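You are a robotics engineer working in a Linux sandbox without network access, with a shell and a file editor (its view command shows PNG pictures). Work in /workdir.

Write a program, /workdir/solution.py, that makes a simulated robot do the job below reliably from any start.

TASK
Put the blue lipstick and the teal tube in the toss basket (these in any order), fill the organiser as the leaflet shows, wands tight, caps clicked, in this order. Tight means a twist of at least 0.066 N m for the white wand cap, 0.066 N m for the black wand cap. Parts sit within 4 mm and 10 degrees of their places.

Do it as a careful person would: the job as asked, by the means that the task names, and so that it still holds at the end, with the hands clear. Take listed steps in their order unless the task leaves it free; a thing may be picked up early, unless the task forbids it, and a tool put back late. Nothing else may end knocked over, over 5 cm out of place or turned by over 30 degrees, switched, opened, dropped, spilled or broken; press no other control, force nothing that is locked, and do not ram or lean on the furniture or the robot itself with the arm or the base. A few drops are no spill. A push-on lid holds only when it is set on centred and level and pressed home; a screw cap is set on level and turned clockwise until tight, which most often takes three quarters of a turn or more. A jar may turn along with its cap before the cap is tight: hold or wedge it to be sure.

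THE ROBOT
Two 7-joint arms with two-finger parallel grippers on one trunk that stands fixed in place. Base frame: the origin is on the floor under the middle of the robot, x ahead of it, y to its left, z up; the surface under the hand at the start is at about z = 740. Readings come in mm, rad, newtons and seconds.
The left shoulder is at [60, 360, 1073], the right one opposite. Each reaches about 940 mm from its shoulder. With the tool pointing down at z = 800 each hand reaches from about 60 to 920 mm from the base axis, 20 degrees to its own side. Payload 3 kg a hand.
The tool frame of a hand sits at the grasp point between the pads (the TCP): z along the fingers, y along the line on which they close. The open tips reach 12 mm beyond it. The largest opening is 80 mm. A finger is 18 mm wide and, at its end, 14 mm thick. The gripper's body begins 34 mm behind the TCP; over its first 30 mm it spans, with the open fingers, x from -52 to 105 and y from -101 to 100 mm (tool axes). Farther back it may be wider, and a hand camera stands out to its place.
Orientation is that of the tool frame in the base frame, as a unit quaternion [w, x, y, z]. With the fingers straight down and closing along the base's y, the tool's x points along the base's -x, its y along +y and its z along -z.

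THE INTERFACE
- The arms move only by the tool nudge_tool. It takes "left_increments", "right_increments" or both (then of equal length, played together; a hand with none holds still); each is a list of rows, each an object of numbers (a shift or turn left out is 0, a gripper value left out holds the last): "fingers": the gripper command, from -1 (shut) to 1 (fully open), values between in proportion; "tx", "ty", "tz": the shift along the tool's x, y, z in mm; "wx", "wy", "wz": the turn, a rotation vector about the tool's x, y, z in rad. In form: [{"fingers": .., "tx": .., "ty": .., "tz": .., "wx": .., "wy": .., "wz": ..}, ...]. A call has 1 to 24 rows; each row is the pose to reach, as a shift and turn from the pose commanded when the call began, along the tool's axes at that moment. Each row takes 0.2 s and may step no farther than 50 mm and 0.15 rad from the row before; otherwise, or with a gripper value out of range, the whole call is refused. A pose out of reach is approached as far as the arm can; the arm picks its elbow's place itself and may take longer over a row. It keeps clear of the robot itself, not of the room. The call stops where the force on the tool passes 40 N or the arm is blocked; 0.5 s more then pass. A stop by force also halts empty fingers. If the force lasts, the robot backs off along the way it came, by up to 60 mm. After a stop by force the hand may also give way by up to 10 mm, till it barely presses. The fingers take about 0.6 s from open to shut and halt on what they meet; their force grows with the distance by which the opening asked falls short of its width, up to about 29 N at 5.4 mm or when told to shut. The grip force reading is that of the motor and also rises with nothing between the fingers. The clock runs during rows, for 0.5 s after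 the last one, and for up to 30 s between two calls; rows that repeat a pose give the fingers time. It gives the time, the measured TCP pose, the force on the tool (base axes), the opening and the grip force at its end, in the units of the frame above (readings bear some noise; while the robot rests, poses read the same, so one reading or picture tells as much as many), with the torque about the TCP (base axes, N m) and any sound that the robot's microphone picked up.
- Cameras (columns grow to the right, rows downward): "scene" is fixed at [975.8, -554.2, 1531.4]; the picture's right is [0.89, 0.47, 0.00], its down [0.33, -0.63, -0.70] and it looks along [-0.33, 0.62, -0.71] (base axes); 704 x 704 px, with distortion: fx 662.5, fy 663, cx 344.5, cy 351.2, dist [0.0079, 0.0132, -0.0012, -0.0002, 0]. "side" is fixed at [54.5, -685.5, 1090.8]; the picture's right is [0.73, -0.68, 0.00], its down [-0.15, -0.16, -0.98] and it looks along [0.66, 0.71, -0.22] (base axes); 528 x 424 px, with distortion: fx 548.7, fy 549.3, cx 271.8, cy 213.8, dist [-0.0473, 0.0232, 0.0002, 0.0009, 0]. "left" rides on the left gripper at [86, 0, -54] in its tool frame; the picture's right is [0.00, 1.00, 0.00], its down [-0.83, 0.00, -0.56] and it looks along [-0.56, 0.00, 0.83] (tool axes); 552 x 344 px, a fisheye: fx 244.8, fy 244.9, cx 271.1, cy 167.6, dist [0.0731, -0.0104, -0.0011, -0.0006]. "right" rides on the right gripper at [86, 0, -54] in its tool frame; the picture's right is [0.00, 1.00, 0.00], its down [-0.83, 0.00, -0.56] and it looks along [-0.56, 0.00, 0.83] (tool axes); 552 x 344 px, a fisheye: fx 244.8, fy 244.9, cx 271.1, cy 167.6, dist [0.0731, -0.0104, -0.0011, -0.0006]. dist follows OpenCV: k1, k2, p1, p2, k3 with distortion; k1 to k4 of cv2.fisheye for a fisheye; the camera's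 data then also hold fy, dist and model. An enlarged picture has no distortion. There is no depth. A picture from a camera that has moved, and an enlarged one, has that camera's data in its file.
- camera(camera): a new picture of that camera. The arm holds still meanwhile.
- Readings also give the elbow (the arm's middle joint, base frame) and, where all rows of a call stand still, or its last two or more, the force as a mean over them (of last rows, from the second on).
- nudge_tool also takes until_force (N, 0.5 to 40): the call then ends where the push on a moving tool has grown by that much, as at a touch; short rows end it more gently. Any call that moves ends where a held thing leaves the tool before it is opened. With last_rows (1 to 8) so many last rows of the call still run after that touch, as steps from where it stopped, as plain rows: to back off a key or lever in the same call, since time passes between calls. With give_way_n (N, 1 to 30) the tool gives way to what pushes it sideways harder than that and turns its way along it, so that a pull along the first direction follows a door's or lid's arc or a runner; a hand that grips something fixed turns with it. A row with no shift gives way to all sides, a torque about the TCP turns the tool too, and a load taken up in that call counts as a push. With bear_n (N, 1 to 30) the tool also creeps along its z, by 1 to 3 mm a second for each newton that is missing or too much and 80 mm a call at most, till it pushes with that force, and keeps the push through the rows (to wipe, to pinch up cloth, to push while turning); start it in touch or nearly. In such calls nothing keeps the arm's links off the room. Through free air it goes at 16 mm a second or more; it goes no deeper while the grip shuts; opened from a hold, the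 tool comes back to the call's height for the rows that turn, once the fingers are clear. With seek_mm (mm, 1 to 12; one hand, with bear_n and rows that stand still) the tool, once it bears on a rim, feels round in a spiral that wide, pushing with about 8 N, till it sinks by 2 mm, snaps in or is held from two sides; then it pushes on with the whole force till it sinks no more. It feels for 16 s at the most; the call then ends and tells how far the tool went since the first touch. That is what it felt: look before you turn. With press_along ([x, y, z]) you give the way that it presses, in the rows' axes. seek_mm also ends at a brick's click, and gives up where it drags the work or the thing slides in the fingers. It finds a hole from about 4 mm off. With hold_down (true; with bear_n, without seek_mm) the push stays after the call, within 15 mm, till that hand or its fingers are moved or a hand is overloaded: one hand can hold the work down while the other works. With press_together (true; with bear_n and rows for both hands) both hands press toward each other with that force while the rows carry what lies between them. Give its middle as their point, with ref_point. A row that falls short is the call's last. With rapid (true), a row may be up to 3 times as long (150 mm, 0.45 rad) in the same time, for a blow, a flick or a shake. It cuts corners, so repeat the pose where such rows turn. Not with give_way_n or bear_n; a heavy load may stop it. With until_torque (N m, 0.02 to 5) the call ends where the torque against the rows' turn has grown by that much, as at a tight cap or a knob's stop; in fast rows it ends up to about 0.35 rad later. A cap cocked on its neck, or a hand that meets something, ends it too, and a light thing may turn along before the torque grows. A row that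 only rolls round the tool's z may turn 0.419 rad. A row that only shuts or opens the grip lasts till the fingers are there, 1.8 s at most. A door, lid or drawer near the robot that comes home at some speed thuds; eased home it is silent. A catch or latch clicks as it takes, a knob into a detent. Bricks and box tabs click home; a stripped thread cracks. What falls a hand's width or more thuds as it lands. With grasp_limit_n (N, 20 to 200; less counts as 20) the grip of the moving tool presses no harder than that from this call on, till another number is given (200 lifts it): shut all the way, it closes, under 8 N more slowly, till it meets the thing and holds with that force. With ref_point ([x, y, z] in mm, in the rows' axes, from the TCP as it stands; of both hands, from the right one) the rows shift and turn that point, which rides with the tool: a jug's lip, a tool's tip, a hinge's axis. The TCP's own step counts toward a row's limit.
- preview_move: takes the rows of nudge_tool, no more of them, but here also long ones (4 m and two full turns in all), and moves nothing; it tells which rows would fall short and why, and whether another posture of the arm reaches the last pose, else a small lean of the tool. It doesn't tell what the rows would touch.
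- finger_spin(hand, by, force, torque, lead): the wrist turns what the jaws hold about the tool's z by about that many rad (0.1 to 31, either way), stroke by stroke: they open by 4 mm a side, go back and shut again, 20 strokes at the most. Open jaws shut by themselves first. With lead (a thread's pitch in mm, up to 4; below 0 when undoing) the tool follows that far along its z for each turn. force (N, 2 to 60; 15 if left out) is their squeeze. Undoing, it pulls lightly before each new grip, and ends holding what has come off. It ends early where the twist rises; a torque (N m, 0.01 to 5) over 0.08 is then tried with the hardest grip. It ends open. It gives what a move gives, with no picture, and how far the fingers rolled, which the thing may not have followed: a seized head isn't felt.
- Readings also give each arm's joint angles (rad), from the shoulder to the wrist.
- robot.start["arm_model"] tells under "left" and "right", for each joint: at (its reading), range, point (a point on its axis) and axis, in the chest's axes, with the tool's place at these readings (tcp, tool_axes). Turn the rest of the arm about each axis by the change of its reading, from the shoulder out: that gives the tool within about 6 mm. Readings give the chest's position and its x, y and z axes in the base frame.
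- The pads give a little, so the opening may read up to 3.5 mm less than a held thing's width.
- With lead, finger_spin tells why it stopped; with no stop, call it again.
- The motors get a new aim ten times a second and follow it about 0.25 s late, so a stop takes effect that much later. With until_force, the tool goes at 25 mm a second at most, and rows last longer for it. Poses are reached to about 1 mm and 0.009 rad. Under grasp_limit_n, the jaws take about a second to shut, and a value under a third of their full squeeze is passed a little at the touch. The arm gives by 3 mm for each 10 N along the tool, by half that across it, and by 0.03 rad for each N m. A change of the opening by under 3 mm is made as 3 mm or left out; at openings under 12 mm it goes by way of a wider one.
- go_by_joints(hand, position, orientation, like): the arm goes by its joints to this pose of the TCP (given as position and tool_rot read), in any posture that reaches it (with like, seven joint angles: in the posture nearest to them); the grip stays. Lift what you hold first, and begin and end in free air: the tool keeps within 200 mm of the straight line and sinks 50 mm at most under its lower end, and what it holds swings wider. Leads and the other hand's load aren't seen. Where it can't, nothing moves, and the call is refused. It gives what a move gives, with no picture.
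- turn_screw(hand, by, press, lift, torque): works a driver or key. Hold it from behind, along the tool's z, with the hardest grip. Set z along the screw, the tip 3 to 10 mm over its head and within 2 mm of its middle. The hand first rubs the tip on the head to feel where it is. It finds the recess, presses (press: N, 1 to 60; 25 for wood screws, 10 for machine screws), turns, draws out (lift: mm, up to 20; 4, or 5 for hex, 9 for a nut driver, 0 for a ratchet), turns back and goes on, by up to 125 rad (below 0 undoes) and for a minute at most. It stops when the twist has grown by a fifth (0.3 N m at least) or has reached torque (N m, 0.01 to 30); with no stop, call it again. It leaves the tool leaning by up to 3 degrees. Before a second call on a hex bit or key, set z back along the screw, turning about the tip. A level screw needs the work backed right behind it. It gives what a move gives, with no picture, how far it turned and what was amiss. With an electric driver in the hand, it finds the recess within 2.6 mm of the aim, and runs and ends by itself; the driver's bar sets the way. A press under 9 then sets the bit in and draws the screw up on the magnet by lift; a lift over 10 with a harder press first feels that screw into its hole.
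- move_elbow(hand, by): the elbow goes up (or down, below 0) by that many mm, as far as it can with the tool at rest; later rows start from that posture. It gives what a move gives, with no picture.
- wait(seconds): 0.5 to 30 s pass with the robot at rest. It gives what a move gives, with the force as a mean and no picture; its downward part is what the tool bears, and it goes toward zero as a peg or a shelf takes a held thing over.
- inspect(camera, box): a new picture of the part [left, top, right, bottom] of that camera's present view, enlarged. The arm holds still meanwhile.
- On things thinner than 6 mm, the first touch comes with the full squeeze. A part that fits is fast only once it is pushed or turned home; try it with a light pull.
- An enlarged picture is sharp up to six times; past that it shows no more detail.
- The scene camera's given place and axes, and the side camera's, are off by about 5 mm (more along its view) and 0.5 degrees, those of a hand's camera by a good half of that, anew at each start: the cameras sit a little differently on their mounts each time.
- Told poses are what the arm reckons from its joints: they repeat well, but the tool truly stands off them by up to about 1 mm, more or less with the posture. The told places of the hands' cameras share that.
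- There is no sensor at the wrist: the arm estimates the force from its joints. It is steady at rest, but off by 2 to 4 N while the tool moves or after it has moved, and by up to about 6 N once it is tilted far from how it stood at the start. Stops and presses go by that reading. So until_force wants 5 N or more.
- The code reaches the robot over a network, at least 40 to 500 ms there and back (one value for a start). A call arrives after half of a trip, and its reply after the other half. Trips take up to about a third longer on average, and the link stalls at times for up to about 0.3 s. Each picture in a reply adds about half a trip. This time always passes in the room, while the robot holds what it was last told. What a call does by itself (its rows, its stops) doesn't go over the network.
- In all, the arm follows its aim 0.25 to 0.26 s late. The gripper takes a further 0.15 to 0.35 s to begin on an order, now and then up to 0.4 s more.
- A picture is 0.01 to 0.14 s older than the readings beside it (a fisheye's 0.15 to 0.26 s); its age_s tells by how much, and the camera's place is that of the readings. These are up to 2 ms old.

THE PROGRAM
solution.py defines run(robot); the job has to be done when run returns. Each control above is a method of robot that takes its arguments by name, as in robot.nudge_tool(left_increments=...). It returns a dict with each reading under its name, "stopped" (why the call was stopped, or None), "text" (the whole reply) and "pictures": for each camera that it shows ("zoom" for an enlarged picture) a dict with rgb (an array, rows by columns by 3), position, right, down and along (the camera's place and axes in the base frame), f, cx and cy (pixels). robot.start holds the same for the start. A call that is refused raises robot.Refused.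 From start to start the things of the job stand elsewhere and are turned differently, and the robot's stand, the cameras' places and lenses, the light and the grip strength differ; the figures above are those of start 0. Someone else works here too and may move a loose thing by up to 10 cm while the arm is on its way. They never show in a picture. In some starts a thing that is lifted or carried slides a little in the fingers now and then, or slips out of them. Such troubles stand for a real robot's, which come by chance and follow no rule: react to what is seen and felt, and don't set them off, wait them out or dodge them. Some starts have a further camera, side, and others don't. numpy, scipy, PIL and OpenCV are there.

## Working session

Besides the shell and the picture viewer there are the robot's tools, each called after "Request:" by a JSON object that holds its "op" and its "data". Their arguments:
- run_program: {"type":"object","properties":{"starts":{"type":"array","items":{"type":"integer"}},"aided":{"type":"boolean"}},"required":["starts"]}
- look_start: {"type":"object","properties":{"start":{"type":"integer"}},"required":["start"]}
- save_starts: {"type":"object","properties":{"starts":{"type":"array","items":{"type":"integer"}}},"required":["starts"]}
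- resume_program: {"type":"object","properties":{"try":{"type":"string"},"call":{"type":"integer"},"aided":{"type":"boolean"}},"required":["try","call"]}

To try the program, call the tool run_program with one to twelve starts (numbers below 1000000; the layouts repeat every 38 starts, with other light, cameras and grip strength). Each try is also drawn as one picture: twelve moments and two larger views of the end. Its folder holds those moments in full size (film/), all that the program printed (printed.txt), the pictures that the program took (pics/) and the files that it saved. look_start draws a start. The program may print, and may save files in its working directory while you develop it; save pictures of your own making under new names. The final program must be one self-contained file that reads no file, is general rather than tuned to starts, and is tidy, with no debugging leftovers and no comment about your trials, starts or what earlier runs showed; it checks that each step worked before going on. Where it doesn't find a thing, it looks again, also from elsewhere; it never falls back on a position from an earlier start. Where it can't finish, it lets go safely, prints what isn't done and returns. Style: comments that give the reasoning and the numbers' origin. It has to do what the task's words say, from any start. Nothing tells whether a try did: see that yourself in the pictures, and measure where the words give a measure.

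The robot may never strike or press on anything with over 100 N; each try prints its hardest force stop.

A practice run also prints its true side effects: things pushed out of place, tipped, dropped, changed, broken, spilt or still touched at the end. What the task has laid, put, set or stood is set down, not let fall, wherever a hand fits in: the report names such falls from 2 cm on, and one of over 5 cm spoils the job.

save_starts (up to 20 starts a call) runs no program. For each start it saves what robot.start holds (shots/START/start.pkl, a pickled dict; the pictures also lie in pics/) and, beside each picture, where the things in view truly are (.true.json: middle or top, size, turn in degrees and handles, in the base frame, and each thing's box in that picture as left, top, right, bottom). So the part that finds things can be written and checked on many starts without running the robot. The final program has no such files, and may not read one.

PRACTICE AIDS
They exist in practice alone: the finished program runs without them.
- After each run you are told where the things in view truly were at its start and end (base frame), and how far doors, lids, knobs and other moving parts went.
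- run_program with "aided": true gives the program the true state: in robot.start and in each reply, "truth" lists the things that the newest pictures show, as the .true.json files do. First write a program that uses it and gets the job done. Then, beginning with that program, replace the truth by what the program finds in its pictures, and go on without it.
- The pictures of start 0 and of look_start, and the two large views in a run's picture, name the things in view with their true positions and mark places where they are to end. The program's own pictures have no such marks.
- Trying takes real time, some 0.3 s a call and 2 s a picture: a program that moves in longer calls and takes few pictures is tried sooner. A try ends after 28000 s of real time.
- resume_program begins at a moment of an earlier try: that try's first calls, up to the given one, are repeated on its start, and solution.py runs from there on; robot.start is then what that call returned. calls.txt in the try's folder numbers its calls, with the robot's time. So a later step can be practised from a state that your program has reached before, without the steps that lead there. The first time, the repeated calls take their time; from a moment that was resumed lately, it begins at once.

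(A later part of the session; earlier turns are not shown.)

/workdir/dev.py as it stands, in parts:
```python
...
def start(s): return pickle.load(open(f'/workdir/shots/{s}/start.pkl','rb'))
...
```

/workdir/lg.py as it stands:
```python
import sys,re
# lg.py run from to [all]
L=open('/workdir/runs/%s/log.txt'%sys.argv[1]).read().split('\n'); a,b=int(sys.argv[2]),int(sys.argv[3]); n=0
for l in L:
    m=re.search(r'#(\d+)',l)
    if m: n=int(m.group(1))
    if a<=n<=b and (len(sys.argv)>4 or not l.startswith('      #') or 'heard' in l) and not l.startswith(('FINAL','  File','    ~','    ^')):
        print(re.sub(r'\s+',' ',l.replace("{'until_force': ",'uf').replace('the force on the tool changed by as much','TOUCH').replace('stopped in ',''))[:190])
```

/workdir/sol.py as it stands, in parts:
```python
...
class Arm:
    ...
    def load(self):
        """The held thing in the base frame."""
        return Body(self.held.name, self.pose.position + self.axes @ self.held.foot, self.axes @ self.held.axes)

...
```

```bash
cd /workdir && python lg.py 017_start9 270 345 | head -40; grep -E "force stop|passed|40 N" runs/017_start9/log.txt | cut -c1-200; for s in 4 6 9; do echo --- $s; grep -E "^  lower|stroke" runs/017_start$s/log.txt | sed -E 's/ +/ /g; s/tip off//' | cut -c1-100; done | head -120
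```

```text
 #274 examine_load brown lip cream q 0.71 shift [ 0. -0.2 -0.1] lean 0.3 err [ 0.1 -0.5 0.3] dyaw -0 ttilt 1 like 0.31
 #274 examine_load brown lip cream q 0.73 shift [ 0. -0.1 -0.6] lean 1.0 err [ 0.1 -1. -0.2] dyaw -0 ttilt 1 like 0.28
 #274 examine organiser q 0.91 shift [ 0.8 0.4 -0. ] lean 0.0 err [ 0.1 0. -0. ] dyaw -0 ttilt 0 
 #278 examine_load brown lip cream q 0.58 shift [ 0.2 -0.1 -0.3] lean 0.5 err [-0.2 0.3 -0.2] dyaw -0 ttilt 0 like 0.06
 #278 examine_load brown lip cream q 0.78 shift [ 1.1 -6.3 -0.9] lean 3.0 err [ 0.1 -3. -0.8] dyaw -0 ttilt 0 like 0.12
 #278 examine organiser q 0.88 shift [-0. 0.2 -0. ] lean 0.0 err [ 0.1 0.2 -0. ] dyaw -0 ttilt 0 
 lower (0, 0) above 12.7 tip off [ 0.6 -0.4] yaw -83 tilt -2 err [ 0. -2.9 -7.3] dyaw -0 ttilt 3
 lower (0.8, 0) above 12.7 tip off [ 1. -1.] yaw -83 tilt -2 err [ 0.4 -3.5 -7.3] dyaw -0 ttilt 3
 lower (-0.8, 0) above 12.6 tip off [-0. 0.1] yaw -83 tilt -2 err [ 0.4 -3.4 -7.4] dyaw -0 ttilt 3
 lower (0, 0.8) above 12.6 tip off [ 1.1 -0.4] yaw -83 tilt -2 err [ 0.5 -2.9 -7.4] dyaw -0 ttilt 3
 lower (0, -0.8) above 12.5 tip off [-0.6 -0.1] yaw -83 tilt -2 err [ 0.8 -3.6 -7.5] dyaw -0 ttilt 3
 lower (1.6, 0) above 12.6 tip off [ 0.7 -1.7] yaw -83 tilt -2 err [ 0.1 -3.1 -7.5] dyaw -0 ttilt 3
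 lower (-1.6, 0) above 12.7 tip off [0.4 1.2] yaw -83 tilt -2 err [ 0.8 -3.2 -7.4] dyaw -0 ttilt 3
 TROUBLE #317 the brown lip cream stays 13 mm above its place
 #322 examine_load brown lip cream q 0.47 shift [-0.8 2.6 -0.6] lean 1.2 err [-0.5 -1.7 -8. ] dyaw -0 ttilt 5 like 0.69
 #322 examine_load brown lip cream q 0.81 shift [-0.1 7.6 7.4] lean 4.6 err [-0.2 0.3 -0.2] dyaw -0 ttilt 5 like 0.71
 lower (0, 0) above 0.1 tip off [ 0.6 -0. ] yaw -90 tilt 2 err [-0.9 0. 0.1] dyaw 0 ttilt 0
 #329 examine brown lip cream q 0.70 shift [ 0. -0.2 -0. ] lean 0.0 err [-0.3 0.8 -0. ] dyaw 1 ttilt 0 like 0.22
      #296 l 7 rows {'until_force': 6}  [716.0, 6.6, 854.0] y-83 F [0.9, 0.1, 0.0] M 0.05 gap 18.7 ['stopped in row 2 (left hand): the force on the tool passed its limit a']
--- 4
 lower (0, 0) above 0.3  [ 0.1 -0.4] yaw 80 tilt 0 err [-0.1 0.7 0.3] dyaw -0 ttilt 0
 lower (0, 0) above -0.5  [ 0.4 -1. ] yaw -180 tilt -10 err [-0.8 -0.2 -0.5] dyaw 0 ttilt 1
 lower (0, 0) above -0.5  [ 0.7 -0.2] yaw -94 tilt 0 err [ 0.5 -0.1 -0.5] dyaw 0 ttilt 1
 lower (0, 0) above -0.4  [0.1 0.7] yaw 86 tilt 0 err [-0.2 0.8 -0.4] dyaw -0 ttilt 0
 lower (0, 0) above 19.3  [-0.3 -0.5] yaw 86 tilt 30 err [-1.6 2.9 -0.7] dyaw -1 ttilt 1
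 lower (0.8, 0) above -0.7  [-0. 1.8] yaw 86 tilt 30 err [-1.3 3.1 -0.7] dyaw -1 ttilt 0
 lower (0, 0) above 0.1  [-0.2 -0. ] yaw 86 tilt 1 err [-1.1 0.1 0.1] dyaw 0 ttilt 1
 lower (0, 0) above -0.8  [0.8 0.4] yaw 86 tilt -1 err [-1. 1.1 -0.1] dyaw 0 ttilt 1
 stroke right [698. 74.7 849.7] yaw 86 tilt 10 cost 3.4 90
 stroke done False yaw -4 tip z 765.1
 stroke right [697. 77. 849.1] yaw 176 tilt -0 cost 2.4 180
 stroke done False yaw -4 tip z 764.0
 stroke right [696.4 77.8 848. ] yaw 178 tilt -0 cost 2.3 180
 stroke done False yaw -3 tip z 762.8
 stroke right [696.4 77.7 846.8] yaw 177 tilt -0 cost 2.2 180
 stroke done True yaw 85 tip z 762.2
 lower (0, 0) above -1.0  [-0. 0.7] yaw 86 tilt -1 
 stroke right [693. -4.8 849.7] yaw 86 tilt -0 cost 3.3 90
 stroke done False yaw -4 tip z 765.0
 stroke right [691.2 -2.4 849. ] yaw 178 tilt -0 cost 2.1 180
 stroke done False yaw -4 tip z 763.7
 stroke right [691.5 -2.6 847.7] yaw 178 tilt -0 cost 2.2 180
 stroke done False yaw -4 tip z 762.5
 stroke right [691.7 -2.3 846.5] yaw 178 tilt -0 cost 2.1 180
 stroke done True yaw 85 tip z 761.8
 lower (0, 0) above -0.4  [-0.5 -0.5] yaw -200 tilt -19 err [ 0.2 -1.3 -0.4] dyaw 0 ttilt 0
 lower (0, 0) above -0.2  [-0. 0.7] yaw 10 tilt 35 err [-2.5 -0.3 -0.2] dyaw 0 ttilt 0
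 lower (0, 0) above 0.1  [ 0.2 -0.3] yaw 20 tilt 30 err [-1.5 -0.2 0.1] dyaw 0 ttilt 0
 lower (0, 0) above 1.1  [ 0.5 -0.1] yaw 0 tilt 10 err [-0. 0. 1.1] dyaw 0 ttilt 1
 lower (0, 0) above 22.8  [-0.2 -0.2] yaw -10 tilt 11 err [ 0. 0.9 -0.2] dyaw -0 ttilt 1
 lower (0.8, 0) above 23.1  [ 1.1 -0.5] yaw -10 tilt 11 err [0.3 0.6 0.1] dyaw -0 ttilt 1
 lower (-0.8, 0) above 1.7  [-0.9 -0.5] yaw -10 tilt 11 err [0.4 0.6 0.7] dyaw -0 ttilt 1
--- 6
 lower (0, 0) above 0.1  [-0.1 -0. ] yaw 90 tilt -0 err [0.1 0.1 0.1] dyaw 0 ttilt 0
 lower (0, 0) above -0.4  [1. 0.2] yaw -50 tilt 10 err [ 0. 0.4 -0.4] dyaw -0 ttilt 0
 lower (0, 0) above -0.3  [ 0.1 -0.1] yaw -83 tilt 0 err [-0. 0.4 -0.3] dyaw -1 ttilt 1
 lower (0, 0) above 0.0  [0.2 0.4] yaw -83 tilt 0 err [-0.2 0.7 0. ] dyaw 0 ttilt 1
 lower (0, 0) above -0.5  [0.5 0.1] yaw 7 tilt -10 err [-0.2 0.6 -0.5] dyaw 0 ttilt 0
 lower (0, 0) above -0.1  [-0. 0.4] yaw 7 tilt -0 err [-1.2 -0.4 -0.1] dyaw -0 ttilt 0
 lower (0, 0) above -1.0  [ 0.4 -0.3] yaw 7 tilt 0 err [-0.3 0.6 -0.3] dyaw 0 ttilt 1
 stroke right [619. 117.4 849.7] yaw 187 tilt -0 cost 1.4 180
 stroke done False yaw 10 tip z 764.9
 stroke right [620.3 118.2 848.9] yaw 190 tilt -0 cost 1.5 180
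 stroke done False yaw 11 tip z 764.0
 stroke right [619.6 117.9 848. ] yaw 191 tilt -0 cost 1.6 180
 stroke done False yaw 12 tip z 762.5
 stroke right [620.7 118. 846.5] yaw 192 tilt -0 cost 1.8 180
 stroke done True yaw 186 tip z 762.4
 lower (0, 0) above -1.2  [ 0.3 -0.4] yaw 7 tilt 10 
 stroke left [697. 128. 849.7] yaw 6 tilt -0 cost 2.4 180
 stroke done False yaw -173 tip z 765.1
 stroke left [701. 126.6 849.1] yaw 10 tilt -0 cost 1.5 180
 stroke done False yaw -173 tip z 764.1
 stroke left [701. 127.4 848.1] yaw 4 tilt -0 cost 1.5 180
 stroke done False yaw -174 tip z 763.5
 stroke left [701.5 127.2 847.5] yaw 8 tilt -0 cost 1.6 180
 stroke done True yaw 5 tip z 763.3
 lower (0, 0) above -0.2  [0.2 0.2] yaw -110 tilt -10 err [-0.2 0.1 -0.2] dyaw -0 ttilt 0
 lower (0, 0) above 0.3  [0.2 0.3] yaw -80 tilt -19 err [ 0.1 -0.2 0.3] dyaw 0 ttilt 0
 lower (0, 0) above -0.9  [ 0.1 -0.3] yaw -70 tilt -19 err [-0.7 -0.6 -0.9] dyaw 0 ttilt 1
 lower (0, 0) above -0.1  [0.3 0.3] yaw -60 tilt -0 err [-1. 0.9 -0.1] dyaw -0 ttilt 0
 lower (0, 0) above 1.6  [-0.1 1.3] yaw 60 tilt 10 err [ 0.1 0.4 -0.4] dyaw -0 ttilt 1
 lower (0, 0) above 1.5  [ 0. -0.] yaw -130 tilt -0 err [-0.2 0.8 -0.5] dyaw 0 ttilt 0
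 lower (0, 0) above 1.3  [0.3 0. ] yaw -40 tilt 0 err [-0.5 0.2 0.3] dyaw 0 ttilt 1
--- 9
 lower (0, 0) above 0.2  [0.1 1. ] yaw 50 tilt 10 err [-1. 0.9 0.2] dyaw -0 ttilt 0
 lower (0, 0) above 1.1  [0. 0.4] yaw -30 tilt 20 err [0.1 0. 1.1] dyaw 0 ttilt 0
 lower (0, 0) above -0.4  [-0. -0.2] yaw 90 tilt -0 err [-0.9 -1.2 -0.4] dyaw 2 ttilt 1
 lower (0, 0) above 0.3  [-0.9 0.2] yaw -83 tilt 0 err [-0.5 -0. 0.3] dyaw -0 ttilt 1
 lower (0, 0) above 0.1  [0.2 0.1] yaw -83 tilt 11 err [-0.4 0.3 0.1] dyaw 1 ttilt 1
 lower (0, 0) above -0.7  [0.4 1.1] yaw 90 tilt -10 err [-0.6 -0.9 -0.7] dyaw -1 ttilt 0
 lower (0, 0) above -2.2  [-0.2 0.5] yaw 97 tilt 29 err [-1.7 0.6 -2.2] dyaw 0 ttilt 1
 lower (0, 0) above 12.7  [ 0.6 -0.4] yaw -83 tilt -2 err [ 0. -2.9 -7.3] dyaw -0 ttilt 3
 lower (0.8, 0) above 12.7  [ 1. -1.] yaw -83 tilt -2 err [ 0.4 -3.5 -7.3] dyaw -0 ttilt 3
 lower (-0.8, 0) above 12.6  [-0. 0.1] yaw -83 tilt -2 err [ 0.4 -3.4 -7.4] dyaw -0 ttilt 3
 lower (0, 0.8) above 12.6  [ 1.1 -0.4] yaw -83 tilt -2 err [ 0.5 -2.9 -7.4] dyaw -0 ttilt 3
 lower (0, -0.8) above 12.5  [-0.6 -0.1] yaw -83 tilt -2 err [ 0.8 -3.6 -7.5] dyaw -0 ttilt 3
 lower (1.6, 0) above 12.6  [ 0.7 -1.7] yaw -83 tilt -2 err [ 0.1 -3.1 -7.5] dyaw -0 ttilt 3
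 lower (-1.6, 0) above 12.7  [0.4 1.2] yaw -83 tilt -2 err [ 0.8 -3.2 -7.4] dyaw -0 ttilt 3
 lower (0, 0) above 0.1  [ 0.6 -0. ] yaw -90 tilt 2 err [-0.9 0. 0.1] dyaw 0 ttilt 0
 lower (0, 0) above -0.2  [ 0.2 -0.1] yaw -83 tilt -0 err [ 0.1 0.4 -0.2] dyaw -0 ttilt 0
 lower (0, 0) above -0.8  [ 0.8 -0.6] yaw -84 tilt 10 err [-0.3 -1.3 -0.1] dyaw -0 ttilt 0
 stroke left [702.2 124.5 849.7] yaw 7 tilt -0 cost 1.7 180
 stroke done False yaw -173 tip z 765.0
 stroke left [703.7 124.1 849. ] yaw 7 tilt -0 cost 1.8 180
 stroke done False yaw -173 tip z 764.1
 stroke left [704.7 124.2 848.1] yaw 8 tilt -0 cost 1.8 180
 stroke done False yaw -172 tip z 762.9
 stroke left [704.6 124.2 846.9] yaw 8 tilt -0 cost 1.8 180
 stroke done True yaw 5 tip z 763.0
 lower (0, 0) above -1.5  [0.8 0.5] yaw 97 tilt -1 
 stroke right [712.9 42.9 849.7] yaw 187 tilt -0 cost 2.9 180
 stroke done False yaw 6 tip z 765.1
 stroke right [711. 44.9 849.1] yaw 188 tilt -0 cost 2.6 180
 stroke done False yaw 5 tip z 764.5
 stroke right [710.5 46. 848.5] yaw 187 tilt -0 cost 3.0 180
 stroke done False yaw 7 tip z 764.1
 stroke right [709.6 45. 848.1] yaw 188 tilt -0 cost 2.7 180
 stroke done True yaw 183 tip z 764.1
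 lower (0, 0) above -0.1  [ 0.6 -0.1] yaw -200 tilt -19 err [-0.5 1. -0.1] dyaw -0 ttilt 1
 lower (0, 0) above 1.1  [0.2 0.9] yaw 20 tilt 36 err [-1. 0.1 1.1] dyaw -0 ttilt 0
 lower (0, 0) above 0.0  [0.7 0. ] yaw 30 tilt 26 err [-0.3 -0.6 0. ] dyaw 0 ttilt 0
 lower (0, 0) above -0.3  [-0.3 -0.7] yaw 10 tilt 10 err [-1.6 0.2 -0.3] dyaw 0 ttilt 1
 lower (0, 0) above 1.0  [-0.3 0.6] yaw 0 tilt 10 err [ 0.5 0.5 -0. ] dyaw 0 ttilt 1
 lower (0, 0) above 0.3  [-0.8 0.2] yaw -40 tilt -1 err [-0.6 0.7 -1.7] dyaw -0 ttilt 3
 lower (0, 0) above 1.0  [0.6 0.3] yaw -140 tilt 0 err [ 0.1 -0.3 -0. ] dyaw 0 ttilt 0
```

```bash
cd /workdir && cat > solution.py <<'EOF'
import numpy as np
def run(robot):
    s=robot.start
    print(s['left_position'],s['left_joint angles'],s['left_elbow'])
    r=robot.preview_move(left_increments=[{'wz':0.3},{'wz':0.6},{'wz':1.2},{'wz':2.5}])
    print(r['text'][:900])
    r=robot.nudge_tool(left_increments=[{'wz':0.13*i} for i in range(1,10)])
    print(r['text'][:700]); print(r['left_joint angles'],r['left_elbow'])
EOF
python - <<'EOF'
import pickle,numpy as np
s=pickle.load(open('/workdir/shots/4/start.pkl','rb'))
m=s['arm_model']['left']
for k in m: print(k,np.round(np.array(m[k],float),2).tolist())
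EOF
```

```text
at [0.15, -0.04, 0.05, 2.17, 0.0, 1.02, 0.2]
range [[-2.86, 2.86], [-1.73, 1.73], [-2.86, 2.86], [0.1, 3.04], [-2.86, 2.86], [-0.58, 3.12], [-3.65, 2.08]]
point [[60.0, 360.0, 0.0], [60.0, 360.0, 0.0], [47.0, 362.0, 315.7], [127.7, 345.3, 319.2], [490.0, 271.0, 187.1], [490.0, 271.0, 187.1], [576.2, 253.4, 80.0]]
axis [[0.0, 0.0, -1.0], [0.15, 0.99, 0.0], [0.04, -0.01, -1.0], [0.2, 0.98, 0.0], [-0.83, 0.17, 0.53], [0.2, 0.98, 0.0], [0.0, -0.0, 1.0]]
slides [0.0, 0.0, 0.0, 0.0, 0.0, 0.0, 0.0]
tcp [576.1, 253.5, -20.0]
tool_axes [[-1.0, 0.0, 0.0], [0.0, 1.0, 0.0], [-0.0, 0.0, -1.0]]
```

Request:
{"op": "resume_program", "data": {"try": "runs/017_start4", "call": 667, "aided": true}}

```text
start 4: the program ran to its end; ended at 1089 s after 2 calls; force stops 0; side effects: none; picture: runs/018_start4/film.png
truly, at the start (base frame, mm): blue lipstick middle [430.0, 259.0, 770.0], turned 55.0 degrees; toss basket top [549.0, -241.0, 742.0], turned -140.0 degrees; teal tube middle [696.0, 194.0, 781.0], turned -67.0 degrees; marble organiser middle [668.0, 19.0, 755.0], turned -94.0 degrees; gold satin lipstick middle [606.0, 394.0, 774.0], turned 158.0 degrees; black satin lipstick middle [528.0, 71.0, 774.0], turned -22.0 degrees; red satin lipstick middle [736.0, -141.0, 774.0], turned -75.0 degrees; green satin lipstick middle [690.0, 298.0, 778.0], turned -96.0 degrees; pink lip cream middle [560.0, -80.0, 773.0], turned -161.0 degrees; orange lip cream middle [691.0, -148.0, 789.0], turned -123.0 degrees; purple lip cream middle [786.0, -212.0, 773.0], turned 89.0 degrees; brown lip cream middle [715.0, -198.0, 789.0], turned -96.0 degrees; gold lipstick cap middle [808.0, 393.0, 762.0], turned -176.0 degrees; black lipstick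 cap middle [804.0, 7.0, 762.0], turned 45.0 degrees; red lipstick cap middle [775.0, 295.0, 762.0], turned -77.0 degrees; white wand cap middle [791.0, -87.0, 795.0], turned -82.0 degrees
truly, at the end (base frame, mm): blue lipstick middle [530.0, -256.0, 772.0], turned 34.0 degrees; toss basket top [549.0, -241.0, 742.0], turned -140.0 degrees; teal tube middle [568.0, -226.0, 783.0], turned 180.0 degrees; marble organiser middle [668.0, 19.0, 755.0], turned -94.0 degrees; gold satin lipstick middle [653.0, 80.0, 784.0], turned 38.0 degrees; black satin lipstick middle [650.0, 41.0, 784.0], turned 59.0 degrees; red satin lipstick middle [647.0, 1.0, 784.0], turned -114.0 degrees; green satin lipstick middle [644.0, -39.0, 788.0], turned -56.0 degrees; pink lip cream middle [699.0, 77.0, 783.0], turned 175.0 degrees; orange lip cream middle [696.0, 36.0, 799.0], turned 176.0 degrees; purple lip cream middle [693.0, -3.0, 783.0], turned 85.0 degrees; brown lip cream middle [690.0, -43.0, 799.0], turned -94.0 degrees; gold lipstick cap middle [653.0, 80.0, 804.0], turned 124.0 degrees; black lipstick cap middle [804.0, 7.0, 762.0], turned 45.0 degrees; red lipstick cap middle [775.0, 295.0, 762.0], turned -77.0 degrees; white wand cap middle [699.0, 77.0, 805.0], turned 85.0 degrees
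[761.9, 29.5, 890.4] [2.73, -1.424, -1.754, 1.424, -1.571, 1.1, 0.513] [380.9, 412.0, 1104.0]
every row is in reach
clock: 1088.7
left_position: [762.8, 29.5, 890.5]
left_tool_rot: [0.166, 0.74, 0.649, 0.057]
left_ft_force: [0.5, 1.7, -1.9]
left_moment: [-0.38, -0.07, -0.18]
left_finger_gap: 29.2
left_grasp_force: 0.1
left_joint angles: [2.735, -1.41, -1.77, 1.421, -1.553, 1.091, -0.663]
left_elbow: [381.3, 410.1, 1108.0]
right_position: [329.7, -499.5, 1030.1]
right_tool_rot: [-0.001, 0.002, 1.0, 0.0]
right_ft_force: [-0.6, 0.5, -0.3]
right_moment: [-0.14, 0.01, -0.01]
right_finger_gap: 19.7
right_grasp_force: 0.1
right_joint angles: [0.23, -0.949, -0.688, 2.82, -0.585, 1.211, 0.017]
right_elbow: [-142.0, -461.0, 1309.0]
left joints allow a turn about the tool's z of: [2.967, -2.618]
chest position: [0.0
[2.735, -1.41, -1.77, 1.421, -1.553, 1.091, -0.663] [381.3, 410.1, 1108.0]
```

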